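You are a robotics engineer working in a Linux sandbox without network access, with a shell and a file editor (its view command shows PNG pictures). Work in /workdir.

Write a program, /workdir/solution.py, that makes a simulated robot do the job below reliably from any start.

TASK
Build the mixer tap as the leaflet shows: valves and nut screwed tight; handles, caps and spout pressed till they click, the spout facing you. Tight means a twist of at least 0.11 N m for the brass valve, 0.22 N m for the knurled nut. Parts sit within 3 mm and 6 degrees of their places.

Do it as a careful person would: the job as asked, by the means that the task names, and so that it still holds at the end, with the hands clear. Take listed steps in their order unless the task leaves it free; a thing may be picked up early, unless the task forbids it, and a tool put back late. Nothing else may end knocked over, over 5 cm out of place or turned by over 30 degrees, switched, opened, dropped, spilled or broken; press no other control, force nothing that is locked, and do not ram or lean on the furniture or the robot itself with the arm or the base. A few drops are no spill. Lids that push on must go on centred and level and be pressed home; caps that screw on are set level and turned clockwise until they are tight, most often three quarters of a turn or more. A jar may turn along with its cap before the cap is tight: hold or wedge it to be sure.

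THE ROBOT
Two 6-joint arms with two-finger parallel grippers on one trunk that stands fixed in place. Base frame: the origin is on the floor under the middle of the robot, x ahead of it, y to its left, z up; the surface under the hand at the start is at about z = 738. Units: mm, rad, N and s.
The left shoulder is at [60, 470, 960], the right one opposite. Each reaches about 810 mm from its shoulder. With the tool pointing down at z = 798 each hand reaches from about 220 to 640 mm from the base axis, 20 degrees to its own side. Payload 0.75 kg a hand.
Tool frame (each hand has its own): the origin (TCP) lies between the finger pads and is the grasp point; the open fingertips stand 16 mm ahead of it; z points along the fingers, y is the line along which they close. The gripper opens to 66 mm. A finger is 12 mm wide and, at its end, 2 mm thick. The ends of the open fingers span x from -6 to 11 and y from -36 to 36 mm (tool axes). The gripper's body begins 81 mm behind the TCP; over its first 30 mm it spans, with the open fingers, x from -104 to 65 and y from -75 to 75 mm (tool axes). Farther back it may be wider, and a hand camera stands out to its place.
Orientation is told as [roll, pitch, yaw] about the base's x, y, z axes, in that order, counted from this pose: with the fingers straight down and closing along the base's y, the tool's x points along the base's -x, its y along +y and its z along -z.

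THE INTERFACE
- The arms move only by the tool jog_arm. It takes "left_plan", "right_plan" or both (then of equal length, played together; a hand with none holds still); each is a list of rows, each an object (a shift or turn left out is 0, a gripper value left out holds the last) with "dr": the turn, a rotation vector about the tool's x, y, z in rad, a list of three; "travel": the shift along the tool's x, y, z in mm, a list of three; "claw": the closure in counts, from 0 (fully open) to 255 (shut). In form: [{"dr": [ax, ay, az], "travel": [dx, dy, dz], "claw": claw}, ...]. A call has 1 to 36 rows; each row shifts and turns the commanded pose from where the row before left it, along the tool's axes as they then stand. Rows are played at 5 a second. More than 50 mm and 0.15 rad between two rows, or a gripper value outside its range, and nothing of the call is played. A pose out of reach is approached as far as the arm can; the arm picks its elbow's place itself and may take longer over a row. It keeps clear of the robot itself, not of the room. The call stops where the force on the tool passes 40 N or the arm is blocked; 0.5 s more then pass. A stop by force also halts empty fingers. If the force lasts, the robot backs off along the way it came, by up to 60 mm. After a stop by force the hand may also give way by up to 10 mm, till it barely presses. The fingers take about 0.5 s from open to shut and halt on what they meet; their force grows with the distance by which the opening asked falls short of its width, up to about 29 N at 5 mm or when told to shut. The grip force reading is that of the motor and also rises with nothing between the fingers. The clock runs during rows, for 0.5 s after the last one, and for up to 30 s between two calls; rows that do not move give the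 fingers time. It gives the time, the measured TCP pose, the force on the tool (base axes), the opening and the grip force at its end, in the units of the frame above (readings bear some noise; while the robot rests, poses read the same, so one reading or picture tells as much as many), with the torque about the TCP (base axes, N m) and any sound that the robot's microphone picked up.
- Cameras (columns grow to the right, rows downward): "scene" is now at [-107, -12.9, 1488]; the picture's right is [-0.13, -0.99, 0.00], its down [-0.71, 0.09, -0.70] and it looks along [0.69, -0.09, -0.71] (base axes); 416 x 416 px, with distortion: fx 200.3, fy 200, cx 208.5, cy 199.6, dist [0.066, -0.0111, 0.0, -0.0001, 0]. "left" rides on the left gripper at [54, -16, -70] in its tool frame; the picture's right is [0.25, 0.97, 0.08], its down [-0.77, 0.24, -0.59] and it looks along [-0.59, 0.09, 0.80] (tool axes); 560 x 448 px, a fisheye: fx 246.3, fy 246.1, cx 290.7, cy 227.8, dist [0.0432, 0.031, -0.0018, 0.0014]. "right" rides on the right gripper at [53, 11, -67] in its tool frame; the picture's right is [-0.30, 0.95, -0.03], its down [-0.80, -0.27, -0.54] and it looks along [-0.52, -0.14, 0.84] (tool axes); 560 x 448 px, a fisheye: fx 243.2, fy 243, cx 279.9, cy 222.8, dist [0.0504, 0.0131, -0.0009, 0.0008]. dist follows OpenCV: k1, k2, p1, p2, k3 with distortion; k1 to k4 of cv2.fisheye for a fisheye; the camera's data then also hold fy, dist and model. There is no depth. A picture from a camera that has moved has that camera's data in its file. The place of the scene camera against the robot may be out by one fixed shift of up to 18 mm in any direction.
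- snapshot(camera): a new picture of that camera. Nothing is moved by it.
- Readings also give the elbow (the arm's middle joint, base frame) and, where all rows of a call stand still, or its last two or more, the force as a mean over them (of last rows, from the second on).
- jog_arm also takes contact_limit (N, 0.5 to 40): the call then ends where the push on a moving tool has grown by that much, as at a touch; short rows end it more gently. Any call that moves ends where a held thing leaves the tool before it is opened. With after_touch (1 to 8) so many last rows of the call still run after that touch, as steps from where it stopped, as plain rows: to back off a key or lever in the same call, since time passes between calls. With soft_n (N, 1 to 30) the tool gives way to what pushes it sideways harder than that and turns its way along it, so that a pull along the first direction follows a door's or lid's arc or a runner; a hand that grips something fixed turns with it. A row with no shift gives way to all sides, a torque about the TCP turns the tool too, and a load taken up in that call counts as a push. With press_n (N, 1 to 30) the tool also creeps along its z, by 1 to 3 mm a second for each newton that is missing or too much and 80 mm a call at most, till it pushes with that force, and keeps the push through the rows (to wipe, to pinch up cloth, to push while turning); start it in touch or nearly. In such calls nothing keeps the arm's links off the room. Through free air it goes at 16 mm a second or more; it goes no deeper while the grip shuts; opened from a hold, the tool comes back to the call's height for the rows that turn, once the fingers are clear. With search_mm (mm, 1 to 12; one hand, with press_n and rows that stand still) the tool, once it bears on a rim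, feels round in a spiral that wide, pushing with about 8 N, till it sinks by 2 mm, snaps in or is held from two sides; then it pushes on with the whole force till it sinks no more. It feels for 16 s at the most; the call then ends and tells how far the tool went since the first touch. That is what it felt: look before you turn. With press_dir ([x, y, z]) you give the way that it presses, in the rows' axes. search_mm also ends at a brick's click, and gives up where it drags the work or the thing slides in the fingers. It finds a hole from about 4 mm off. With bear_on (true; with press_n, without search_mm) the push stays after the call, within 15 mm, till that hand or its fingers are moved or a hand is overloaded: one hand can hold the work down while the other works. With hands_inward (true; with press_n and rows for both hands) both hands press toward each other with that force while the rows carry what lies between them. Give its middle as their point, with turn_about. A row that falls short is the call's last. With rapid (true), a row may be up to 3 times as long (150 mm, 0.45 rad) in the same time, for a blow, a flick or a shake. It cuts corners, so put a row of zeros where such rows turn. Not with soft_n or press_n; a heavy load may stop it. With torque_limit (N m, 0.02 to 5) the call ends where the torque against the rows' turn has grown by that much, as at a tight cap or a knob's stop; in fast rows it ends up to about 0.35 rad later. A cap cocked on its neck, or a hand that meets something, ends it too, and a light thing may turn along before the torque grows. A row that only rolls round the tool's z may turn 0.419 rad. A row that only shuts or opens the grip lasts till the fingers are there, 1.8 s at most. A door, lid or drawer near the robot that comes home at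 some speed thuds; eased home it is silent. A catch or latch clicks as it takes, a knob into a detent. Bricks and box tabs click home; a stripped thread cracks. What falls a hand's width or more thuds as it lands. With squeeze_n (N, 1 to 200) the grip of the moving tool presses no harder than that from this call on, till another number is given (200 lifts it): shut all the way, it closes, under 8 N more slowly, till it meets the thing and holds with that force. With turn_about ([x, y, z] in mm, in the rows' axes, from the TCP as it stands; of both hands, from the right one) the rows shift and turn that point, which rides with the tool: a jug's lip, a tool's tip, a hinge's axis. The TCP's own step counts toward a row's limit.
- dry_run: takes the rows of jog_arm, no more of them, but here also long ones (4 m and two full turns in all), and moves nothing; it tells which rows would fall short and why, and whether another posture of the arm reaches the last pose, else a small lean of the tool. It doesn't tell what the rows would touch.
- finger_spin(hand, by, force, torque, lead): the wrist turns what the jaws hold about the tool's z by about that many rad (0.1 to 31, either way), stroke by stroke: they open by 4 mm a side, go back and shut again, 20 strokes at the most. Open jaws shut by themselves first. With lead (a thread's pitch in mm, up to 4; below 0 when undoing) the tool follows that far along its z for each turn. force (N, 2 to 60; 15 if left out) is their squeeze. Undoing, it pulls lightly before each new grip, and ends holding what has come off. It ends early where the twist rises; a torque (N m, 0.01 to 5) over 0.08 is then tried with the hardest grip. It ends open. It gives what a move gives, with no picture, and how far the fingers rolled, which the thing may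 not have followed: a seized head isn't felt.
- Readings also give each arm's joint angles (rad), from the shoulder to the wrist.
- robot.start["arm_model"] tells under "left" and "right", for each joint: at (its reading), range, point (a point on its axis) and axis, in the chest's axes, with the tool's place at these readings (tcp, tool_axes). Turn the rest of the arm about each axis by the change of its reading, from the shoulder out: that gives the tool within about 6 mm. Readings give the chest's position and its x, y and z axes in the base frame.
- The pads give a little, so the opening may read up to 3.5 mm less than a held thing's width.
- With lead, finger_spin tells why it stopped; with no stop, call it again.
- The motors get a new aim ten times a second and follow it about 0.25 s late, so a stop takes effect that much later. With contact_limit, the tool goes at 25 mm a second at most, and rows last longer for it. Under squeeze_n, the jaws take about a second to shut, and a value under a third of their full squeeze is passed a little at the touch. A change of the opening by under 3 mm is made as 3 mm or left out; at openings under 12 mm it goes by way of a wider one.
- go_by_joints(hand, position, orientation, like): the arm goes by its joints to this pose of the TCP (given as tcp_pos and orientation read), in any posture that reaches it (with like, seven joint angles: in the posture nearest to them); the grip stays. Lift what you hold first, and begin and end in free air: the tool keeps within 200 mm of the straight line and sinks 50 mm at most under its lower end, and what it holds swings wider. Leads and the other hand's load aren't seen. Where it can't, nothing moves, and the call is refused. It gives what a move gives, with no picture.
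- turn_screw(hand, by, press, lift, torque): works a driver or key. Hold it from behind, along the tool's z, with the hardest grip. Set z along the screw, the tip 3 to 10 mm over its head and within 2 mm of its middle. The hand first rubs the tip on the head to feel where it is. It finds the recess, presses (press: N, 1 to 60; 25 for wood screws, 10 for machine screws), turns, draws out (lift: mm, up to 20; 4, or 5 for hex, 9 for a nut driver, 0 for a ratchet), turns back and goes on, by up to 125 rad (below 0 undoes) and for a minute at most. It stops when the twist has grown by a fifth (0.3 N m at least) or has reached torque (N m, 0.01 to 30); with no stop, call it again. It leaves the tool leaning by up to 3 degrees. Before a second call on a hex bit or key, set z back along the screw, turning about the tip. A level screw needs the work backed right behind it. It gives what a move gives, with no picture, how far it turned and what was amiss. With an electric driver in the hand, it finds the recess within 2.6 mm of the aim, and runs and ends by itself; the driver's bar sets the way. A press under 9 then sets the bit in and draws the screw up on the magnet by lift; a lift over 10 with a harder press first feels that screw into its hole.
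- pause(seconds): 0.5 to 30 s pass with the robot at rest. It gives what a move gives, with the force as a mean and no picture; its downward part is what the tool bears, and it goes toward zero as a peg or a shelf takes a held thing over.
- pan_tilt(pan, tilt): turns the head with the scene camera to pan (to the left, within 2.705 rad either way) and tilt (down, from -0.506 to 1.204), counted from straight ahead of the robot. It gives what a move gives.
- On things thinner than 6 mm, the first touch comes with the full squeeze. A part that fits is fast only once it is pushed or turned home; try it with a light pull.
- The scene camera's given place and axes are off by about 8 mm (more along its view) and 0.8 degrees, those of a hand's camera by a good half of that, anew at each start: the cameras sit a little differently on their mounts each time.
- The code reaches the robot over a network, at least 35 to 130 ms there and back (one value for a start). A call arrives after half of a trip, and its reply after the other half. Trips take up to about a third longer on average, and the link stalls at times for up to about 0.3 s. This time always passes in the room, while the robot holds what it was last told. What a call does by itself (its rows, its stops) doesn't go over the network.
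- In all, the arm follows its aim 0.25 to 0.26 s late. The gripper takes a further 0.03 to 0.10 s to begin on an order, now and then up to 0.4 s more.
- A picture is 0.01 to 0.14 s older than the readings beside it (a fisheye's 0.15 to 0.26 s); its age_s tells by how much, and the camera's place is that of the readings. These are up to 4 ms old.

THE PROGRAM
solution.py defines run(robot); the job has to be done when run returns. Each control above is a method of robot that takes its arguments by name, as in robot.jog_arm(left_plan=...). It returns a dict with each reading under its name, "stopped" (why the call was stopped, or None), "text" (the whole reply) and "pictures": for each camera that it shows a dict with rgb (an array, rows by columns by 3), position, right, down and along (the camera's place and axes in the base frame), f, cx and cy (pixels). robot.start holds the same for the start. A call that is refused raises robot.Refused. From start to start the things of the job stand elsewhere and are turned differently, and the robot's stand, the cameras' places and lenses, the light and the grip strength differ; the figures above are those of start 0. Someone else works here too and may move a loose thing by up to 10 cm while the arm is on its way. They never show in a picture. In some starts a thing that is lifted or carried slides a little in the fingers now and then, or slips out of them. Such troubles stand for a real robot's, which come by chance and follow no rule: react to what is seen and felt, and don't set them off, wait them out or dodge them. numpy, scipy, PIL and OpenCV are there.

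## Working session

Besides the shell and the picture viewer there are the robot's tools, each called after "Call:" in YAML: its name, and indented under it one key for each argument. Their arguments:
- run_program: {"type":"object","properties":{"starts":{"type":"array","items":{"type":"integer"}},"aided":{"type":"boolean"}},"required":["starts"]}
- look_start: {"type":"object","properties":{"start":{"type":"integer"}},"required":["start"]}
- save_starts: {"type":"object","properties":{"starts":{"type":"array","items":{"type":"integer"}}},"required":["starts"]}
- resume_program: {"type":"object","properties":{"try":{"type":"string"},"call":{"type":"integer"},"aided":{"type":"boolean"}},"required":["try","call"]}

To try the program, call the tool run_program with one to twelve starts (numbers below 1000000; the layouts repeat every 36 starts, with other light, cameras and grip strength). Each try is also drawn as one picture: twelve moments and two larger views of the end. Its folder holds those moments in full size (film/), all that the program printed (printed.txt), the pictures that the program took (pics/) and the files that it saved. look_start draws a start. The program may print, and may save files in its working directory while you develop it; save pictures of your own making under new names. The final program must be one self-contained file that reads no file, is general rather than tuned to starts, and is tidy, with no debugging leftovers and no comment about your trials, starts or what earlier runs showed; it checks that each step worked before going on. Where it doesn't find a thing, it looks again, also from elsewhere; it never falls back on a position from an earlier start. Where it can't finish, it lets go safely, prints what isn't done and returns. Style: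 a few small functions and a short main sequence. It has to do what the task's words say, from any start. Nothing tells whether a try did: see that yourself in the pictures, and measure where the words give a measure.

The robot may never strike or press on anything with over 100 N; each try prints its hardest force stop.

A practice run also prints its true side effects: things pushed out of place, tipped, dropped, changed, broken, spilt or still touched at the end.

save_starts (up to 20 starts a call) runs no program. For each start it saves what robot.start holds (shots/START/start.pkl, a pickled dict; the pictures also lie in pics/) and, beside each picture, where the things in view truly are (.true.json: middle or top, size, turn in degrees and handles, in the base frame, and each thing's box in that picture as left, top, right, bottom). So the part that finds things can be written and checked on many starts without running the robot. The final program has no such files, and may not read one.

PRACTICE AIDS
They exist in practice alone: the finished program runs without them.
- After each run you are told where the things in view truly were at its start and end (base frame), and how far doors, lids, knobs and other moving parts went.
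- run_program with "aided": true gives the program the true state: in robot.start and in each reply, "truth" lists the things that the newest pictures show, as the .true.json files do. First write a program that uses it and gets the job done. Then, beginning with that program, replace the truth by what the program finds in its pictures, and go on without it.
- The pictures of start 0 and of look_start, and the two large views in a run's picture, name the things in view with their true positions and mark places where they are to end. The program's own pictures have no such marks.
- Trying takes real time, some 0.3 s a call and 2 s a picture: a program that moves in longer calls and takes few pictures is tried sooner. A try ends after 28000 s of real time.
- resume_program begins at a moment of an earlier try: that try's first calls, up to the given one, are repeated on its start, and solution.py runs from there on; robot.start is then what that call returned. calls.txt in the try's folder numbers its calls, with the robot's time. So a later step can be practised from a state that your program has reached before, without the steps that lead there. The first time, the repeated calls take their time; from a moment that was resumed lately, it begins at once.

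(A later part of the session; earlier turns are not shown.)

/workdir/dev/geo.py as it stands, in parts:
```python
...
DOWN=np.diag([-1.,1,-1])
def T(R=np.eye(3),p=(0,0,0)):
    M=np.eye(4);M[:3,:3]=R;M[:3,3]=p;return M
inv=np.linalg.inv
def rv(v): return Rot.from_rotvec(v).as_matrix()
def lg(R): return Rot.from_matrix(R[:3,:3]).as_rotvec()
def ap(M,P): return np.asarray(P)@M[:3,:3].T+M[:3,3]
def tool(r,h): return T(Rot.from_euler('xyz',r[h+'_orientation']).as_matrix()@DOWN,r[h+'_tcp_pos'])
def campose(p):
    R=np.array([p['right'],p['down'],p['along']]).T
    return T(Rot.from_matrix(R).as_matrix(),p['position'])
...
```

```bash
cd /workdir && cat >> dev/geo.py <<'E'
JI=[0,1,3,4,5,6]
class Kin:
    def __init__(s,start,h):
        m=start['arm_model'][h];s.at=np.array(m['at'])[JI];s.pt=np.array(m['point'])[JI]+[0,0,960];s.ax=np.array(m['axis'])[JI];s.ax/=np.linalg.norm(s.ax,axis=1)[:,None]
        s.rng=np.array(m['range'])[JI];s.T0=T(Rot.from_matrix(np.array(m['tool_axes']).T).as_matrix(),np.array(m['tcp'])+[0,0,960])
    def fk(s,q,jac=False):
        M=np.eye(4);A=[];P=[]
        for a,p,d in zip(s.ax,s.pt,q-s.at):
            A.append(M[:3,:3]@a);P.append(ap(M,p));R=rv(a*d);M=M@T(R,p-R@p)
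        M=M@s.T0
        if jac: return M,np.vstack([np.cross(A,M[:3,3]-P).T,np.array(A).T])
        return M
    def ik(s,G,q):
        q=np.array(q,float)
        for i in range(40):
            M,J=s.fk(q,True);e=np.r_[G[:3,3]-M[:3,3],lg(G[:3,:3]@M[:3,:3].T)*200];J=J*np.array([1,1,1,200,200,200])[:,None]
            if np.abs(e).max()<1e-3:break
            d=np.linalg.solve(J.T@J+4*np.eye(6),J.T@e);q+=d/max(1,np.abs(d).max()/.3)
        return q
def qof(r,h): return np.array(r[h+'_joint angles'])[JI]
E
cat > tmp/a.py <<'E'
import sys;sys.path.insert(0,'/workdir/dev')
from geo import *
L=pickle.load(open('runs/005_start0/log.pkl','rb'))
st=pickle.load(open('shots/0/start.pkl','rb'))
for r,s in L[1:]:
    h=list(s['pictures'])[0];K=Kin(st,h);M=K.fk(qof(r,h));G=tool(r,h)
    X=inv(G)@campose(s['pictures'][h])
    print(h,G[:3,3],G[:3,3]-M[:3,3],np.degrees(lg(G@inv(M))),r['chest position'],X[:3,3],np.degrees(lg(X)))
for s in range(4):
  st=pickle.load(open(f'shots/{s}/start.pkl','rb'))
  for h in ('left','right'):
    K=Kin(st,h);M=np.eye(4);print(s,h)
    o=[]
    for a,p,d in zip(K.ax,K.pt,-K.at):
        o.append(np.r_[M[:3,:3]@a*100,ap(M,p)]);R=rv(a*d);M=M@T(R,p-R@p)
    print(np.array(o)); print((M@K.T0)[:3]*[100,100,100,1])
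for s in range(36):
  st=pickle.load(open(f'shots/{s}/start.pkl','rb'))
  print(s,end=' ')
  for h in ('left','right'):
    X=inv(tool(st,h))@campose(st['pictures'][h]);print(X[:3,3],X[:3,2],st['pictures'][h]['f'],end=' ')
  print()
E
python3 tmp/a.py
```

```text
right [ 556.8 -110.2  961.4] [-0.08  0.01 -0.39] [-0.04  0.1   0.  ] [0.3, -0.0, 960.0] [ 52.41  12.   -65.71] [-24.03 -29.51 104.68]
right [584.4 -79.3 952.5] [-0.6   0.41 -0.35] [-0.06  0.05  0.1 ] [0.3, -0.0, 960.0] [ 52.61  11.63 -66.35] [-23.87 -29.49 104.69]
right [585.3 -76.9 954.1] [-0.43  0.55 -0.35] [0.04 0.06 0.06] [0.3, -0.0, 960.0] [ 52.73  11.42 -66.26] [-23.85 -29.52 104.65]
right [590.9 -82.  953.1] [-0.11 -0.42  0.09] [-0.    0.03  0.01] [0.3, -0.0, 960.0] [ 52.76  11.95 -66.11] [-23.93 -29.53 104.64]
right [ 621.  -111.7  852. ] [-0.3   0.77 -0.24] [ 0.04 -0.01 -0.06] [0.3, -0.0, 960.0] [ 52.64  11.45 -66.34] [-23.97 -29.42 104.59]
right [ 638.7 -220.9  922.2] [-0.27  0.26 -0.48] [-0.04  0.08  0.07] [0.3, -0.0, 960.0] [ 52.88  11.42 -66.55] [-23.92 -29.51 104.65]
right [ 621.1 -224.3  861.7] [-0.2 -0.   0.2] [ 0.03 -0.03  0.04] [0.3, -0.0, 960.0] [ 52.86  11.66 -65.91] [-23.92 -29.54 104.58]
right [ 500.5 -109.8  977. ] [-0.09  0.26 -0.45] [-0.03 -0.02  0.06] [0.3, -0.0, 960.0] [ 52.97  11.97 -67.06] [-23.83 -29.39 104.67]
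right [ 468.6 -118.4  862.8] [0.02 0.42 0.23] [ 0.07  0.02 -0.02] [0.3, -0.0, 960.0] [ 52.98  11.33 -65.59] [-23.98 -29.55 104.57]
right [ 439.6 -189.7  861.5] [0.07 0.18 0.65] [ 0.09 -0.01 -0.  ] [0.3, -0.0, 960.0] [ 53.    11.19 -66.14] [-23.95 -29.52 104.6 ]
right [381.9 -41.6 834.5] [ 0.3  -0.28 -0.41] [-0.02 -0.01 -0.04] [0.3, -0.0, 960.0] [ 52.65  12.17 -66.32] [-23.94 -29.53 104.62]
right [381.2 -36.6 890.5] [-0.51  0.6   0.24] [0.15 0.07 0.09] [0.3, -0.0, 960.0] [ 52.69  11.82 -66.13] [-24.01 -29.57 104.61]
right [ 373.4 -275.1  897.8] [-0.15 -0.21 -0.09] [-0.01  0.08  0.04] [0.3, -0.0, 960.0] [ 52.88  11.24 -66.27] [-24.   -29.49 104.64]
right [ 378.1 -275.3  822.8] [-0.09 -0.08 -0.13] [-0.02  0.06  0.03] [0.3, -0.0, 960.0] [ 52.89  11.57 -65.65] [-23.97 -29.53 104.58]
right [ 360.3 -348.6  798.7] [-0.16 -0.26  0.1 ] [ 0.03 -0.   -0.03] [0.3, -0.0, 960.0] [ 52.8   11.15 -66.25] [-23.89 -29.53 104.53]
right [ 449.4 -274.4  859.5] [-0.19  0.26 -0.28] [-0.04  0.03  0.02] [0.3, -0.0, 960.0] [ 52.3   12.03 -66.44] [-23.96 -29.49 104.57]
right [ 523.2 -336.   810.5] [ 0.22 -0.15  0.71] [ 0.05 -0.03  0.02] [0.3, -0.0, 960.0] [ 52.87  11.62 -66.11] [-23.94 -29.47 104.54]
right [ 572.8 -234.   806. ] [-0.29 -0.32 -0.1 ] [-0.08 -0.    0.02] [0.3, -0.0, 960.0] [ 52.31  12.17 -66.26] [-23.94 -29.42 104.67]
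left [482.  225.  906.8] [-0.46  0.08 -0.48] [0.   0.15 0.03] [0.3, -0.0, 960.0] [ 52.17 -16.31 -69.38] [-27.89 -27.44  71.63]
left [494.6 235.8 814.1] [0.22 0.07 0.72] [ 0.03 -0.08  0.13] [0.3, -0.0, 960.0] [ 52.7  -15.51 -69.1 ] [-27.79 -27.38  71.64]
left [552.4 139.4 801.7] [ 0.12 -0.12 -0.03] [-0.08 -0.02  0.02] [0.3, -0.0, 960.0] [ 51.69 -16.99 -70.96] [-27.94 -27.57  71.48]
left [477.9  90.4 790.9] [-0.33 -0.14  0.42] [-0.03 -0.05  0.05] [0.3, -0.0, 960.0] [ 52.87 -15.73 -69.8 ] [-27.84 -27.3   71.63]
left [418.6  87.8 813.6] [0.33 0.07 0.16] [ 0.05 -0.04  0.03] [0.3, -0.0, 960.0] [ 53.62 -15.42 -69.32] [-27.82 -27.28  71.59]
0 left
[[   0.      0.   -100.     60.    470.    912.  ]
 [  -0.    100.      0.     60.    470.    960.  ]
 [  -0.    100.      0.    119.55  469.97 1259.97]
 [  -0.     -0.   -100.    119.5   469.98 1459.97]
 [  -0.    100.      0.    119.48  470.02 1559.93]
 [   0.01    0.   -100.    119.42  469.94 1664.74]]
[[ 100.      0.07   -0.09  119.26]
 [  -0.07  100.     -0.    469.96]
 [   0.09    0.    100.   1759.75]]
0 right
[[   0.      0.    100.     60.   -470.    911.9 ]
 [   0.    100.      0.     60.   -470.    960.  ]
 [   0.    100.     -0.    119.61 -470.03 1259.99]
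 [   0.01    0.01  100.    119.65 -470.02 1459.91]
 [  -0.    100.     -0.    119.63 -469.99 1559.99]
 [   0.     -0.    100.    119.66 -469.98 1664.7 ]]
[[ 100.     -0.08   -0.07  119.57]
 [   0.08  100.     -0.01 -469.98]
 [   0.07    0.01  100.   1759.71]]
1 left
[[   0.      0.   -100.     60.    470.    911.9 ]
 [  -0.01  100.      0.     60.    470.    960.  ]
 [  -0.01  100.      0.    119.52  470.01 1259.98]
 [  -0.      0.   -100.    119.53  470.04 1460.06]
 [  -0.01  100.      0.    119.53  469.99 1560.01]
 [  -0.     -0.01 -100.    119.56  470.   1664.82]]
[[ 100.      0.07   -0.07  119.47]
 [  -0.07  100.      0.01  469.96]
 [   0.07   -0.01  100.   1759.73]]
1 right
[[   0.      0.    100.     60.   -470.    912.  ]
 [   0.01  100.      0.     60.   -470.    960.  ]
 [   0.01  100.     -0.    119.57 -470.05 1260.03]
 [  -0.01    0.    100.    119.57 -470.02 1459.98]
 [   0.02  100.      0.    119.63 -469.95 1559.97]
 [  -0.01    0.    100.    119.63 -469.96 1664.68]]
[[ 100.     -0.06   -0.09  119.52]
 [   0.06  100.      0.   -470.01]
 [   0.09   -0.    100.   1759.68]]
2 left
[[   0.      0.   -100.     60.    470.    911.9 ]
 [   0.01  100.      0.     60.    470.    960.  ]
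 [   0.01  100.      0.    119.57  469.99 1260.03]
 [   0.01   -0.   -100.    119.55  470.02 1459.99]
 [   0.    100.     -0.01  119.49  469.99 1559.96]
 [   0.01   -0.01 -100.    119.42  470.05 1664.77]]
[[ 100.      0.07   -0.09  119.4 ]
 [  -0.07  100.      0.01  470.06]
 [   0.09   -0.01  100.   1759.68]]
2 right
[[   0.      0.    100.     60.   -470.    912.  ]
 [  -0.01  100.      0.     60.   -470.    960.  ]
 [  -0.01  100.      0.    119.59 -470.02 1259.99]
 [   0.01   -0.01  100.    119.62 -470.05 1459.93]
 [  -0.    100.      0.    119.58 -469.98 1559.94]
 [   0.01   -0.    100.    119.59 -469.96 1664.66]]
[[ 100.     -0.07   -0.07  119.52]
 [   0.07  100.     -0.   -470.04]
 [   0.07    0.    100.   1759.66]]
3 left
[[   0.      0.   -100.     60.    470.    911.9 ]
 [  -0.    100.      0.     60.    470.    960.  ]
 [  -0.    100.      0.    119.54  470.   1259.94]
 [   0.      0.   -100.    119.48  470.01 1460.03]
 [  -0.    100.      0.    119.49  470.   1560.01]
 [   0.01   -0.   -100.    119.48  469.96 1664.71]]
[[ 100.      0.08   -0.08  119.39]
 [  -0.08  100.      0.    470.03]
 [   0.08   -0.    100.   1759.72]]
3 right
[[   0.      0.    100.     60.   -470.    912.  ]
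 [   0.01  100.      0.     60.   -470.    960.  ]
 [   0.01  100.      0.    119.53 -469.98 1260.05]
 [  -0.01   -0.    100.    119.54 -470.01 1460.  ]
 [  -0.    100.      0.    119.56 -470.03 1560.04]
 [  -0.01   -0.    100.    119.5  -470.01 1664.75]]
[[ 100.     -0.09   -0.09  119.44]
 [   0.09  100.      0.   -470.05]
 [   0.09   -0.    100.   1759.75]]
0 [ 53.1  -16.03 -69.65] [-0.59  0.09  0.8 ] 246.3 [ 52.84  11.71 -66.44] [-0.52 -0.14  0.84] 243.2 
1 [ 49.17 -10.03 -67.19] [-0.59  0.22  0.78] 245.8 [ 50.72   8.92 -68.78] [-0.6  -0.22  0.77] 245.8 
2 [ 52.61 -16.54 -68.68] [-0.52  0.21  0.83] 229.6 [ 46.41  14.21 -64.17] [-0.57 -0.14  0.81] 249.7 
3 [ 55.44 -10.18 -66.23] [-0.55  0.14  0.82] 230.2 [ 56.91  13.2  -68.14] [-0.55 -0.2   0.81] 261.7 
4 [ 50.69 -15.41 -66.97] [-0.52  0.11  0.85] 244.4 [ 44.96  15.7  -63.72] [-0.63 -0.11  0.77] 253.0 
5 [ 50.5  -10.11 -68.85] [-0.56  0.1   0.82] 241.8 [ 44.06  12.84 -65.59] [-0.65 -0.11  0.75] 225.7 
6 [ 49.38  -8.44 -68.58] [-0.63  0.2   0.75] 243.5 [ 47.29  16.15 -69.56] [-0.63 -0.2   0.75] 227.3 
7 [ 47.59  -7.89 -67.27] [-0.55  0.21  0.81] 241.6 [ 46.72  18.88 -68.86] [-0.49 -0.2   0.85] 247.5 
8 [ 50.66  -6.52 -67.31] [-0.57  0.18  0.8 ] 253.9 [ 48.72   9.59 -68.39] [-0.59 -0.23  0.77] 241.6 
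9 [ 45.47 -14.9  -66.28] [-0.53  0.12  0.84] 223.9 [ 47.65   7.33 -65.92] [-0.51 -0.15  0.85] 246.1 
10 [ 52.16  -9.21 -65.92] [-0.63  0.21  0.75] 252.7 [ 52.15   9.51 -69.61] [-0.5  -0.19  0.85] 249.1 
11 [ 47.75 -13.43 -64.03] [-0.56  0.15  0.82] 238.5 [ 52.96   8.45 -66.65] [-0.51 -0.14  0.85] 236.9 
12 [ 51.71 -18.28 -68.32] [-0.53  0.09  0.85] 231.0 [ 45.72   7.42 -64.77] [-0.59 -0.12  0.8 ] 247.1 
13 [ 53.06 -12.15 -65.05] [-0.56  0.11  0.82] 234.7 [ 51.21  20.44 -69.22] [-0.6  -0.17  0.78] 225.9 
14 [ 51.25 -10.6  -64.5 ] [-0.56  0.12  0.82] 237.3 [ 50.39  16.68 -65.94] [-0.56 -0.15  0.82] 254.9 
15 [ 45.09 -14.31 -65.53] [-0.6   0.22  0.77] 244.4 [ 51.81  15.79 -67.93] [-0.61 -0.16  0.77] 233.7 
16 [ 53.28 -13.36 -66.49] [-0.56  0.18  0.81] 235.0 [ 50.16  13.95 -64.85] [-0.6  -0.22  0.77] 238.5 
17 [ 54.16 -17.42 -69.13] [-0.55  0.17  0.81] 223.9 [ 45.05  14.78 -64.26] [-0.57 -0.11  0.82] 240.5 
18 [ 54.25 -14.03 -69.13] [-0.62  0.15  0.77] 226.5 [ 48.01  16.88 -64.36] [-0.53 -0.17  0.83] 235.7 
19 [ 52.49 -12.55 -68.31] [-0.58  0.13  0.81] 231.3 [ 52.11  20.45 -68.48] [-0.53 -0.19  0.82] 230.9 
20 [ 47.64 -15.85 -68.34] [-0.55  0.11  0.83] 254.6 [ 47.7   20.07 -66.9 ] [-0.55 -0.14  0.82] 226.4 
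21 [ 54.4   -7.81 -65.99] [-0.63  0.16  0.76] 249.0 [ 50.02  18.32 -65.08] [-0.55 -0.13  0.83] 251.6 
22 [ 51.58  -7.01 -65.63] [-0.6   0.18  0.78] 227.8 [ 46.98   8.13 -66.16] [-0.6  -0.12  0.79] 245.1 
23 [ 48.2  -15.2  -66.81] [-0.56  0.22  0.8 ] 248.5 [ 47.15  10.49 -64.79] [-0.6  -0.11  0.79] 240.6 
24 [ 47.22 -14.77 -68.31] [-0.61  0.16  0.77] 230.1 [ 56.67  10.28 -67.78] [-0.55 -0.08  0.83] 236.6 
25 [ 43.84 -14.9  -64.18] [-0.52  0.08  0.85] 226.2 [ 51.49  20.11 -65.32] [-0.56 -0.13  0.81] 259.5 
26 [ 48.74 -19.09 -67.5 ] [-0.63  0.16  0.76] 220.0 [ 49.56   7.32 -63.93] [-0.62 -0.19  0.76] 257.7 
27 [ 46.93 -11.32 -64.71] [-0.57  0.16  0.8 ] 252.3 [ 48.83   8.52 -67.77] [-0.55 -0.2   0.81] 245.5 
28 [ 47.39  -8.44 -68.  ] [-0.63  0.21  0.75] 232.3 [ 45.26  13.2  -63.89] [-0.62 -0.1   0.78] 229.9 
29 [ 43.23 -15.54 -64.27] [-0.5   0.18  0.85] 225.0 [ 45.28  10.75 -64.81] [-0.6  -0.19  0.77] 231.3 
30 [ 44.13 -10.71 -65.  ] [-0.55  0.09  0.83] 245.1 [ 47.87  16.43 -67.78] [-0.51 -0.15  0.85] 235.9 
31 [ 50.22 -19.41 -69.15] [-0.52  0.1   0.85] 260.0 [ 52.01  16.98 -69.3 ] [-0.64 -0.13  0.76] 245.3 
32 [ 51.26 -11.56 -70.34] [-0.6   0.16  0.79] 240.0 [ 46.24  16.08 -67.63] [-0.5  -0.18  0.84] 234.1 
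33 [ 43.32 -17.32 -65.  ] [-0.64  0.18  0.75] 236.2 [ 51.69  15.16 -70.03] [-0.65 -0.13  0.75] 235.0 
34 [ 52.36 -16.58 -65.77] [-0.55  0.2   0.81] 256.2 [ 50.74   9.94 -64.24] [-0.59 -0.21  0.78] 244.0 
35 [ 53.13 -10.63 -69.75] [-0.62  0.1   0.78] 250.7 [ 52.62  17.78 -65.52] [-0.54 -0.21  0.82] 232.7 
```

```bash
cd /workdir && cat > dev/ctl.py <<'E'
from geo import *
import time
def ori(roll=0,pitch=0,yaw=0): return Rot.from_euler('xyz',[roll,pitch,yaw]).as_matrix()@DOWN
class Ctl:
    def __init__(s,robot):
        s.robot=robot;s.r=robot.start;s.cmd={h:tool(s.r,h) for h in('left','right')};s.log=[];s.pics=[]
        st=robot.start if 'arm_model' in robot.start else pickle.load(open('/workdir/shots/0/start.pkl','rb'))
        s.kin={h:Kin(st,h) for h in s.cmd}
    def call(s,name,**kw):
        r=getattr(s.robot,name)(**kw);s.r=r;s.log.append((name,kw,dict(s.cmd),r));return r
    def rows(s,h,G,step=35,turn=.12,claw=None,still=0):
        A=s.cmd[h];w=lg(A[:3,:3].T@G[:3,:3]);d=G[:3,3]-A[:3,3]
        n=int(max(1,np.ceil(np.linalg.norm(d)/step),np.ceil(np.linalg.norm(w)/turn)));R=A[:3,:3];rows=[]
        for i in range(n):
            rows.append({'dr':(w/n).tolist(),'travel':(R.T@d/n).tolist()});R=R@rv(w/n)
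        rows+=[{'travel':[0,0,0]} for i in range(still)]
        if claw is not None: rows[0]['claw']=claw
        s.cmd[h]=G.copy();return rows
    def go(s,h,G,step=35,turn=.12,claw=None,still=0,**kw):
        rows=s.rows(h,G,step,turn,claw,still)
        for i in range(0,len(rows),36):
            r=s.call('jog_arm',**{h+'_plan':rows[i:i+36]},**kw)
            if r['stopped']: print('STOP',r['stopped']);s.cmd[h]=tool(r,h);break
        return r
    def snap(s,h):
        r=s.robot.snapshot(camera=h);p=r['pictures'][h];s.pics.append(dict(h=h,pic=p,r=s.r,cmd=dict(s.cmd),truth=r.get('truth')));return p
    def save(s): pickle.dump(dict(start=s.robot.start,log=s.log,pics=s.pics),open('log.pkl','wb'))
E
cat > solution.py <<'E'
import sys;sys.path.insert(0,'/workdir/dev')
from ctl import *
def run(robot):
    c=Ctl(robot);t0=time.time()
    c.go('left',T(ori(),[380,300,900]))
    for h,p in(('right',[400,-200,920]),('left',[380,300,900])):
        c.go(h,T(ori(),p))
        for i in range(4): c.call('pause',seconds=[.5,.5,2,5][i])
        K=c.kin[h];q0=K.ik(c.cmd[h],qof(c.r,h))
        for amp in [.004*i for i in list(range(1,9))+list(range(7,-9,-1))+list(range(-7,1))]:
            c.go(h,K.fk(q0+amp*np.array([.5,.6,-.7,1.5,1.5,1.5])),still=2)
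        print(time.time()-t0)
    print(c.r['text'])
    h='right';rng=np.random.default_rng(0);G0=c.cmd[h]
    for i in range(40):
        c.go(h,G0@T(rv(rng.normal(0,.02,3)),rng.normal(0,6,3)),still=2 if i%2 else 0)
        c.call('pause',seconds=.5)
    for cl in (50,100,150,200,230,255,200,100,0):
        r=c.go(h,c.cmd[h],claw=cl);print(cl,r['right_width'],r['right_gripper_force'],r['t'])
    print(time.time()-t0)
    c.snap(h);c.snap(h);c.snap(h)
    print(time.time()-t0)
    print(robot.dry_run(right_plan=[{'travel':[-400,0,0]}])['text'])
    c.save()
E
```

```text
(no output)
```

Call:
run_program:
  starts: [0,1,2,3]
  aided: true

```text
start 0: the program ran to its end; ended at 191 s after 168 calls; force stops 0; side effects: none; picture: runs/006_start0/film.png
truly, at the start (base frame, mm): tap body middle [472.0, -117.0, 791.0], turned -107.0 degrees; trim ring middle [416.0, 85.0, 762.0], turned -97.0 degrees; valve cover middle [610.0, -61.0, 763.0], turned 89.0 degrees; trim ring middle [374.0, -277.0, 762.0], turned -97.0 degrees; valve cover middle [523.0, -339.0, 763.0], turned -20.0 degrees; nylon bush middle [483.0, 225.0, 763.0], turned -135.0 degrees; brass valve middle [381.0, -39.0, 761.0], turned -107.0 degrees; cross handle middle [555.0, 133.0, 762.0], turned -59.0 degrees; red cap middle [425.0, 161.0, 764.0], turned -97.0 degrees; brass valve middle [606.0, 28.0, 761.0], turned 46.0 degrees; cross handle middle [572.0, -233.0, 762.0], turned 132.0 degrees; blue cap middle [365.0, -353.0, 764.0], turned -97.0 degrees; knurled nut middle [507.0, 257.0, 762.0], turned 158.0 degrees; curved spout middle [418.0, -431.0, 840.0], turned -97.0 degrees; tap parts board middle [485.0, -106.0, 759.0], turned -97.0 degrees
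truly, at the end (base frame, mm): tap body middle [472.0, -117.0, 791.0], turned -107.0 degrees; trim ring middle [416.0, 85.0, 762.0], turned -97.0 degrees; valve cover middle [610.0, -61.0, 763.0], turned 89.0 degrees; trim ring middle [374.0, -277.0, 762.0], turned -97.0 degrees; valve cover middle [523.0, -339.0, 763.0], turned -20.0 degrees; nylon bush middle [483.0, 225.0, 763.0], turned -135.0 degrees; brass valve middle [381.0, -39.0, 761.0], turned -107.0 degrees; cross handle middle [555.0, 133.0, 762.0], turned -59.0 degrees; red cap middle [425.0, 161.0, 764.0], turned -97.0 degrees; brass valve middle [606.0, 28.0, 761.0], turned 46.0 degrees; cross handle middle [572.0, -233.0, 762.0], turned 132.0 degrees; blue cap middle [365.0, -353.0, 764.0], turned -97.0 degrees; knurled nut middle [507.0, 257.0, 762.0], turned 158.0 degrees; curved spout middle [418.0, -431.0, 840.0], turned -97.0 degrees; tap parts board middle [485.0, -106.0, 759.0], turned -97.0 degrees; tap leaflet middle [786.0, -192.0, 871.0], turned -87.0 degrees
25.8656804561615
50.11971950531006
t: 100.5
left_tcp_pos: [377.9, 301.3, 897.1]
left_orientation: [-0.005, 0.007, -0.002]
left_contact_force: [-1.9, 1.3, -1.7]
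left_mean force: [-2.35, 1.62, -1.96]
left_wrist_torque: [-0.03, -0.16, -0.02]
left_width: 66.0
left_gripper_force: 0.0
left_joint angles: [0.483, 0.143, 0.0, 1.957, 0.01, 1.045, 0.476]
left_elbow: [150.0, 423.1, 1248.0]
right_tcp_pos: [398.8, -201.2, 915.7]
right_orientation: [-0.002, 0.009, 0.0]
right_contact_force: [-3.1, -1.4, -1.4]
right_mean force: [-2.64, -1.95, -1.9]
right_wrist_torque: [0.06, -0.09, 0.02]
right_width: 66.0
right_gripper_force: 0.1
right_joint angles: [0.668, 0.333, 0.0, 1.607, 0.005, 1.21, 0.667]
right_elbow: [181.0, -374.0, 1223.9]
left joints allow a turn about the tool's z of: [3.491, -2.443]
chest position: [0.3, -0.0, 960.0]
chest axes: [[1.0, 0.0, 0.0], [0.0, 1.0, 0.0], [0.0, 0.0, 1.0]]
head pan, tilt: [-0.129, 0.794]
50 53.1 0.1 182.7
100 39.9 0.0 183.7
150 27.1 0.0 184.6
200 13.9 0.1 185.6
230 5.9 0.0 186.6
255 0.0 22.7 187.5
200 13.9 0.0 188.5
100 39.9 0.0 189.5
0 66.0 0.1 190.4
95.01992344856262
96.79931044578552
right hand would fall short: row 1 (row 1: the arm is stretched; short by 219.0 mm and 0.0 rad; no clear posture reaches the last pose from here)

start 1: the program ran to its end; ended at 194 s after 168 calls; force stops 0; side effects: none; picture: runs/006_start1/film.png
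truly, at the start (base frame, mm): tap body middle [393.0, -131.0, 785.0], turned 128.0 degrees; trim ring middle [380.0, 58.0, 756.0], turned -89.0 degrees; valve cover middle [540.0, 59.0, 757.0], turned 153.0 degrees; trim ring middle [389.0, -311.0, 756.0], turned -89.0 degrees; valve cover middle [352.0, -363.0, 757.0], turned -96.0 degrees; nylon bush middle [537.0, 216.0, 757.0], turned 2.0 degrees; brass valve middle [540.0, -10.0, 754.0], turned -154.0 degrees; cross handle middle [547.0, 131.0, 756.0], turned 63.0 degrees; red cap middle [378.0, 135.0, 758.0], turned -89.0 degrees; brass valve middle [453.0, -374.0, 754.0], turned 83.0 degrees; cross handle middle [589.0, -94.0, 756.0], turned 22.0 degrees; blue cap middle [391.0, -388.0, 758.0], turned -89.0 degrees; knurled nut middle [413.0, 223.0, 756.0], turned -148.0 degrees; curved spout middle [455.0, -459.0, 835.0], turned -88.0 degrees; tap parts board middle [477.0, -124.0, 752.0], turned -89.0 degrees
truly, at the end (base frame, mm): tap body middle [393.0, -131.0, 785.0], turned 128.0 degrees; trim ring middle [380.0, 58.0, 756.0], turned -89.0 degrees; valve cover middle [540.0, 59.0, 757.0], turned 153.0 degrees; trim ring middle [389.0, -311.0, 756.0], turned -89.0 degrees; valve cover middle [352.0, -363.0, 757.0], turned -96.0 degrees; nylon bush middle [537.0, 216.0, 757.0], turned 2.0 degrees; brass valve middle [540.0, -10.0, 754.0], turned -154.0 degrees; cross handle middle [547.0, 131.0, 756.0], turned 63.0 degrees; red cap middle [378.0, 135.0, 758.0], turned -89.0 degrees; brass valve middle [453.0, -374.0, 754.0], turned 83.0 degrees; cross handle middle [589.0, -94.0, 756.0], turned 22.0 degrees; blue cap middle [391.0, -388.0, 758.0], turned -89.0 degrees; knurled nut middle [413.0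, 223.0, 756.0], turned -148.0 degrees; curved spout middle [455.0, -459.0, 835.0], turned -88.0 degrees; tap parts board middle [477.0, -124.0, 752.0], turned -89.0 degrees; tap leaflet middle [792.0, -136.0, 865.0], turned -87.0 degrees
26.816590309143066
51.3559775352478
t: 101.8
left_tcp_pos: [378.5, 300.9, 898.2]
left_orientation: [-0.009, 0.005, -0.002]
left_contact_force: [-1.8, 1.3, -1.5]
left_mean force: [-1.13, 1.06, -1.36]
left_wrist_torque: [0.01, 0.01, -0.04]
left_width: 66.0
left_gripper_force: 0.0
left_joint angles: [0.482, 0.143, 0.0, 1.955, 0.012, 1.047, 0.473]
left_elbow: [150.1, 423.0, 1247.9]
right_tcp_pos: [399.7, -202.0, 915.3]
right_orientation: [-0.014, 0.002, -0.002]
right_contact_force: [-2.4, -1.4, -2.0]
right_mean force: [-2.58, -2.68, -1.78]
right_wrist_torque: [0.04, -0.1, 0.03]
right_width: 66.0
right_gripper_force: 0.1
right_joint angles: [0.672, 0.337, 0.0, 1.606, -0.01, 1.211, 0.675]
right_elbow: [181.0, -372.9, 1223.9]
left joints allow a turn about the tool's z of: [3.491, -2.443]
chest position: [-0.1, -0.1, 960.0]
chest axes: [[1.0, 0.0, 0.0], [0.0, 1.0, 0.0], [0.0, 0.0, 1.0]]
head pan, tilt: [-0.204, 0.993]
50 53.0 0.1 185.8
100 40.0 0.0 186.8
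150 27.0 0.1 187.8
200 13.9 0.0 188.6
230 5.9 0.1 189.4
255 0.0 25.7 190.2
200 13.9 0.0 191.2
100 40.0 0.3 192.2
0 66.0 0.0 193.2
97.56911516189575
99.24692869186401
right hand would fall short: row 1 (row 1: the arm is stretched; short by 220.0 mm and 0.0 rad; no clear posture reaches the last pose from here)

start 2: the program ran to its end; ended at 190 s after 168 calls; force stops 0; side effects: none; picture: runs/006_start2/film.png
truly, at the start (base frame, mm): tap body middle [493.0, -51.0, 783.0], turned -140.0 degrees; trim ring middle [384.0, 101.0, 755.0], turned -85.0 degrees; valve cover middle [382.0, 239.0, 757.0], turned 40.0 degrees; trim ring middle [415.0, -251.0, 755.0], turned -85.0 degrees; valve cover middle [365.0, -398.0, 752.0], turned -120.0 degrees; nylon bush middle [464.0, 241.0, 757.0], turned 159.0 degrees; brass valve middle [504.0, 79.0, 754.0], turned -126.0 degrees; cross handle middle [424.0, 329.0, 744.0], turned 13.0 degrees; red cap middle [377.0, 175.0, 758.0], turned -85.0 degrees; brass valve middle [449.0, -214.0, 754.0], turned -157.0 degrees; cross handle middle [579.0, -301.0, 755.0], turned 101.0 degrees; blue cap middle [422.0, -325.0, 758.0], turned 6.0 degrees; knurled nut middle [544.0, 154.0, 755.0], turned -61.0 degrees; curved spout middle [487.0, -389.0, 831.0], turned -85.0 degrees; tap parts board middle [488.0, -67.0, 752.0], turned -85.0 degrees
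truly, at the end (base frame, mm): tap body middle [493.0, -51.0, 783.0], turned -140.0 degrees; trim ring middle [384.0, 101.0, 755.0], turned -85.0 degrees; valve cover middle [382.0, 239.0, 757.0], turned 40.0 degrees; trim ring middle [415.0, -251.0, 755.0], turned -85.0 degrees; valve cover middle [365.0, -398.0, 752.0], turned -120.0 degrees; nylon bush middle [464.0, 241.0, 757.0], turned 159.0 degrees; brass valve middle [504.0, 79.0, 754.0], turned -126.0 degrees; cross handle middle [424.0, 329.0, 744.0], turned 13.0 degrees; red cap middle [377.0, 175.0, 758.0], turned -85.0 degrees; brass valve middle [449.0, -214.0, 754.0], turned -157.0 degrees; cross handle middle [579.0, -301.0, 755.0], turned 101.0 degrees; blue cap middle [422.0, -325.0, 758.0], turned 6.0 degrees; knurled nut middle [544.0, 154.0, 755.0], turned -61.0 degrees; curved spout middle [487.0, -389.0, 831.0], turned -85.0 degrees; tap parts board middle [488.0, -67.0, 752.0], turned -85.0 degrees
25.92809534072876
49.79266142845154
t: 99.8
left_tcp_pos: [377.6, 301.0, 898.1]
left_orientation: [-0.005, 0.009, 0.0]
left_contact_force: [-3.8, 1.6, -1.7]
left_mean force: [-3.37, 1.8, -2.19]
left_wrist_torque: [-0.05, -0.13, -0.03]
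left_width: 66.0
left_gripper_force: 0.1
left_joint angles: [0.483, 0.141, 0.0, 1.955, 0.01, 1.049, 0.478]
left_elbow: [149.9, 423.0, 1249.1]
right_tcp_pos: [399.0, -201.6, 914.8]
right_orientation: [-0.01, 0.007, 0.003]
right_contact_force: [-2.5, -2.6, -2.7]
right_mean force: [-2.12, -2.02, -2.18]
right_wrist_torque: [0.08, -0.13, 0.0]
right_width: 66.0
right_gripper_force: 0.1
right_joint angles: [0.672, 0.337, 0.0, 1.606, -0.003, 1.211, 0.668]
right_elbow: [182.1, -373.2, 1222.9]
left joints allow a turn about the tool's z of: [3.491, -2.443]
chest position: [0.2, -0.1, 960.1]
chest axes: [[1.0, 0.0, 0.0], [0.0, 1.0, 0.0], [0.0, 0.0, 1.0]]
head pan, tilt: [-0.117, 0.918]
50 52.9 0.1 182.2
100 40.0 0.0 183.1
150 26.9 0.1 183.9
200 14.0 0.0 184.8
230 6.0 0.0 185.8
255 0.0 24.7 186.8
200 14.0 0.0 187.7
100 40.0 0.0 188.7
0 66.0 0.1 189.6
95.46265196800232
97.06275129318237
right hand would fall short: row 1 (row 1: the arm is stretched; short by 219.0 mm and 0.0 rad; no clear posture reaches the last pose from here)

start 3: the program ran to its end; ended at 193 s after 168 calls; force stops 0; side effects: none; picture: runs/006_start3/film.png
truly, at the start (base frame, mm): tap body middle [445.0, -196.0, 798.0], turned 170.0 degrees; trim ring middle [335.0, 106.0, 770.0], turned -97.0 degrees; valve cover middle [512.0, 20.0, 772.0], turned 34.0 degrees; trim ring middle [288.0, -256.0, 770.0], turned -97.0 degrees; valve cover middle [428.0, 7.0, 772.0], turned 64.0 degrees; nylon bush middle [359.0, 279.0, 772.0], turned 72.0 degrees; brass valve middle [292.0, 19.0, 769.0], turned 84.0 degrees; cross handle middle [497.0, 218.0, 770.0], turned -51.0 degrees; red cap middle [345.0, 182.0, 773.0], turned -97.0 degrees; brass valve middle [503.0, -66.0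, 769.0], turned 16.0 degrees; cross handle middle [447.0, -436.0, 770.0], turned -139.0 degrees; blue cap middle [278.0, -333.0, 773.0], turned -97.0 degrees; knurled nut middle [413.0, 205.0, 770.0], turned 108.0 degrees; curved spout middle [329.0, -412.0, 849.0], turned -97.0 degrees; tap parts board middle [402.0, -87.0, 767.0], turned -97.0 degrees
truly, at the end (base frame, mm): tap body middle [445.0, -196.0, 798.0], turned 170.0 degrees; trim ring middle [335.0, 106.0, 770.0], turned -97.0 degrees; valve cover middle [512.0, 20.0, 772.0], turned 34.0 degrees; trim ring middle [288.0, -256.0, 770.0], turned -97.0 degrees; valve cover middle [428.0, 7.0, 772.0], turned 64.0 degrees; nylon bush middle [359.0, 279.0, 772.0], turned 72.0 degrees; brass valve middle [292.0, 19.0, 769.0], turned 84.0 degrees; cross handle middle [497.0, 218.0, 770.0], turned -51.0 degrees; red cap middle [345.0, 182.0, 773.0], turned -97.0 degrees; brass valve middle [503.0, -66.0, 769.0], turned 16.0 degrees; cross handle middle [447.0, -436.0, 770.0], turned -139.0 degrees; blue cap middle [278.0, -333.0, 773.0], turned -97.0 degrees; knurled nut middle [413.0, 205.0, 770.0], turned 108.0 degrees; curved spout middle [329.0, -412.0, 849.0], turned -97.0 degrees; tap parts board middle [402.0, -87.0, 767.0], turned -97.0 degrees; tap leaflet middle [754.0, -126.0, 879.0], turned -101.0 degrees
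27.01878309249878
52.60742735862732
t: 101.4
left_tcp_pos: [378.4, 301.2, 898.2]
left_orientation: [-0.004, 0.005, -0.004]
left_contact_force: [-2.2, 1.7, -1.5]
left_mean force: [-2.37, 1.61, -1.95]
left_wrist_torque: [-0.04, -0.13, -0.04]
left_width: 65.9
left_gripper_force: 0.1
left_joint angles: [0.483, 0.143, 0.0, 1.953, 0.007, 1.049, 0.476]
left_elbow: [150.0, 423.0, 1248.0]
right_tcp_pos: [399.5, -201.1, 914.5]
right_orientation: [-0.002, 0.012, 0.0]
right_contact_force: [-2.1, -2.0, -0.5]
right_mean force: [-1.99, -1.81, -2.09]
right_wrist_torque: [0.11, -0.14, 0.02]
right_width: 65.9
right_gripper_force: 0.0
right_joint angles: [0.667, 0.339, 0.0, 1.604, 0.009, 1.21, 0.663]
right_elbow: [182.0, -373.9, 1223.0]
left joints allow a turn about the tool's z of: [3.491, -2.443]
chest position: [-0.1, -0.1, 960.0]
chest axes: [[1.0, 0.0, 0.0], [0.0, 1.0, 0.0], [0.0, 0.0, 1.0]]
head pan, tilt: [-0.271, 0.749]
50 53.1 0.0 185.1
100 40.0 0.0 186.1
150 27.0 0.1 187.1
200 14.0 0.1 188.2
230 6.0 0.1 189.2
255 0.0 25.6 190.0
200 14.0 0.1 191.0
100 40.0 0.1 192.0
0 65.9 0.0 193.0
100.95355343818665
102.67313361167908
right hand would fall short: row 1 (row 1: the arm is stretched; short by 219.0 mm and 0.0 rad; no clear posture reaches the last pose from here)
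```

```bash
cd /workdir && ls -lat runs/*/log.pkl runs/*/solution.py --time-style=full-iso
```

```text
-rw-r--r-- 1 agent agent  5046165 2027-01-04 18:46:27.899179960 +0000 runs/006_start3/log.pkl
-rw-r--r-- 1 agent agent  5046361 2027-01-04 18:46:20.235180304 +0000 runs/006_start1/log.pkl
-rw-r--r-- 1 agent agent  5021866 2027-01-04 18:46:19.647180330 +0000 runs/006_start2/log.pkl
-rw-r--r-- 1 agent agent  5045599 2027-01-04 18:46:15.635180510 +0000 runs/006_start0/log.pkl
-rw-r--r-- 1 agent agent     1091 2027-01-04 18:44:44.268469629 +0000 runs/006_start3/solution.py
-rw-r--r-- 1 agent agent     1091 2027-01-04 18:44:41.809202690 +0000 runs/006_start2/solution.py
-rw-r--r-- 1 agent agent     1091 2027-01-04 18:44:40.164900859 +0000 runs/006_start1/solution.py
-rw-r--r-- 1 agent agent     1091 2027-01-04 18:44:38.122312818 +0000 runs/006_start0/solution.py
-rw-r--r-- 1 agent agent 17998190 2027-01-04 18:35:26.091209681 +0000 runs/005_start0/log.pkl
-rw-r--r-- 1 agent agent     2131 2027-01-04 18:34:53.047434636 +0000 runs/005_start0/solution.py
```

```bash
cd /workdir && cat > dev/plot.py <<'E'
import numpy as np,cv2
COL=[(200,0,0),(0,0,220),(0,150,0),(0,140,220),(160,0,160),(120,120,0),(0,0,0)]
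def panel(series,title='',W=380,H=260,lines=True):
    im=np.full((H,W,3),255,'u1');xs=np.concatenate([np.asarray(s[0],float) for s in series]);ys=np.concatenate([np.asarray(s[1],float) for s in series])
    x0,x1,y0,y1=xs.min(),xs.max()+1e-9,ys.min(),ys.max()+1e-9
    P=lambda x,y:(int(40+(x-x0)/(x1-x0)*(W-50)),int(H-20-(y-y0)/(y1-y0)*(H-40)))
    if y0<0<y1: cv2.line(im,P(x0,0),P(x1,0),(200,200,200))
    if x0<0<x1: cv2.line(im,P(0,y0),P(0,y1),(200,200,200))
    for k,(x,y) in enumerate(series):
        pts=[P(a,b) for a,b in zip(x,y)]
        if lines: cv2.polylines(im,[np.array(pts)],False,COL[k%7],1,cv2.LINE_AA)
        for p in pts: cv2.circle(im,p,2,COL[k%7],-1)
    for t,p in((title,(60,12)),(f'{y1:.3g}',(0,24)),(f'{y0:.3g}',(0,H-20)),(f'{x0:.3g}',(30,H-4)),(f'{x1:.3g}',(W-45,H-4))): cv2.putText(im,t,p,0,.4,(0,0,0),1,cv2.LINE_AA)
    cv2.rectangle(im,(0,0),(W-1,H-1),(180,180,180));return im
def grid(ims,cols,out='/workdir/tmp/m.png'):
    H=max(i.shape[0] for i in ims);W=max(i.shape[1] for i in ims)
    ims=[np.pad(i,((0,H-i.shape[0]),(0,W-i.shape[1]),(0,0))) for i in ims]
    while len(ims)%cols: ims.append(np.zeros_like(ims[0]))
    cv2.imwrite(out,np.vstack([np.hstack(ims[i:i+cols]) for i in range(0,len(ims),cols)]))
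E
cat > tmp/a.py <<'E'
import sys;sys.path.insert(0,'/workdir/dev')
from geo import *;from plot import *
S=[[[] for j in range(6)] for k in range(4)]
for s in range(4):
    D=pickle.load(open(f'runs/006_start{s}/log.pkl','rb'));L=D['log'];h='right';K=Kin(D['start'],h)
    q=np.array([K.ik(tool(r,h),qof(r,h)) for n,kw,c,r in L]);qc=np.array([K.ik(c[h],qof(r,h)) for n,kw,c,r in L])
    tau=np.array([K.fk(qof(r,h),True)[1].T@np.r_[np.array(r.get(h+'_mean force',r[h+'_contact_force']))/1000,r[h+'_wrist_torque']] for n,kw,c,r in L])
    if s==0:
        for i in range(1,6): print(tool(L[i][3],h)[:3,3])
        print([np.round(tool(L[i+1][3],h)[:3,3]-tool(L[i][3],h)[:3,3],1).tolist() for i in range(75,95,2)])
    for j in range(6):
        S[0][j].append(((qc[5:38,j]-qc[5,j])*1e3,(q[5:38,j]-qc[5,j])*1e3))
        I=np.arange(76,155,2)
        S[1][j].append(((q[I,j]-q[I-2,j])*1e3,(q[I,j]-qc[I,j])*1e3))
        S[2][j].append(((q[I,j]-qc[I,j])*1e3,tau[I,j]))
    print([np.polyfit((q-qc)[I,j],tau[I,j],1).round(2).tolist() for j in range(6)])
grid([panel(S[k][j],f'j{j} '+['q vs cmd','q-cmd vs dq','tau vs q-cmd'][k],lines=k==0,W=320) for k in range(3) for j in range(6)],6)
E
python3 tmp/a.py
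```

```text
[ 401.  -197.8  926.1]
[ 401.  -197.7  924.8]
[ 401.  -197.7  924.8]
[ 401.  -197.7  924.8]
[ 401.  -197.7  924.8]
[[0.0, 0.0, 0.0], [0.0, 0.0, 0.0], [-0.4, 0.1, -0.1], [0.0, 0.0, 0.0], [0.6, 0.2, 1.0], [0.0, 0.0, 0.0], [-0.2, -0.4, -0.3], [-0.4, 0.0, -0.2], [0.1, -0.1, 0.1], [0.0, 0.0, 0.0]]
[[27.3, 0.03], [-13.51, 0.4], [185.39, -0.17], [2.0, -0.01], [-75.16, 0.09], [0.14, -0.0]]
[[18.64, 0.01], [-15.6, 0.45], [130.06, 0.19], [2.26, 0.01], [-65.12, 0.03], [1.57, -0.0]]
[[30.06, -0.01], [-15.3, 0.38], [224.98, 0.32], [2.43, 0.02], [-100.12, 0.18], [-0.01, -0.0]]
[[29.34, 0.02], [-8.92, 0.35], [201.96, 0.19], [7.62, -0.02], [-75.7, 0.1], [2.31, -0.0]]
```

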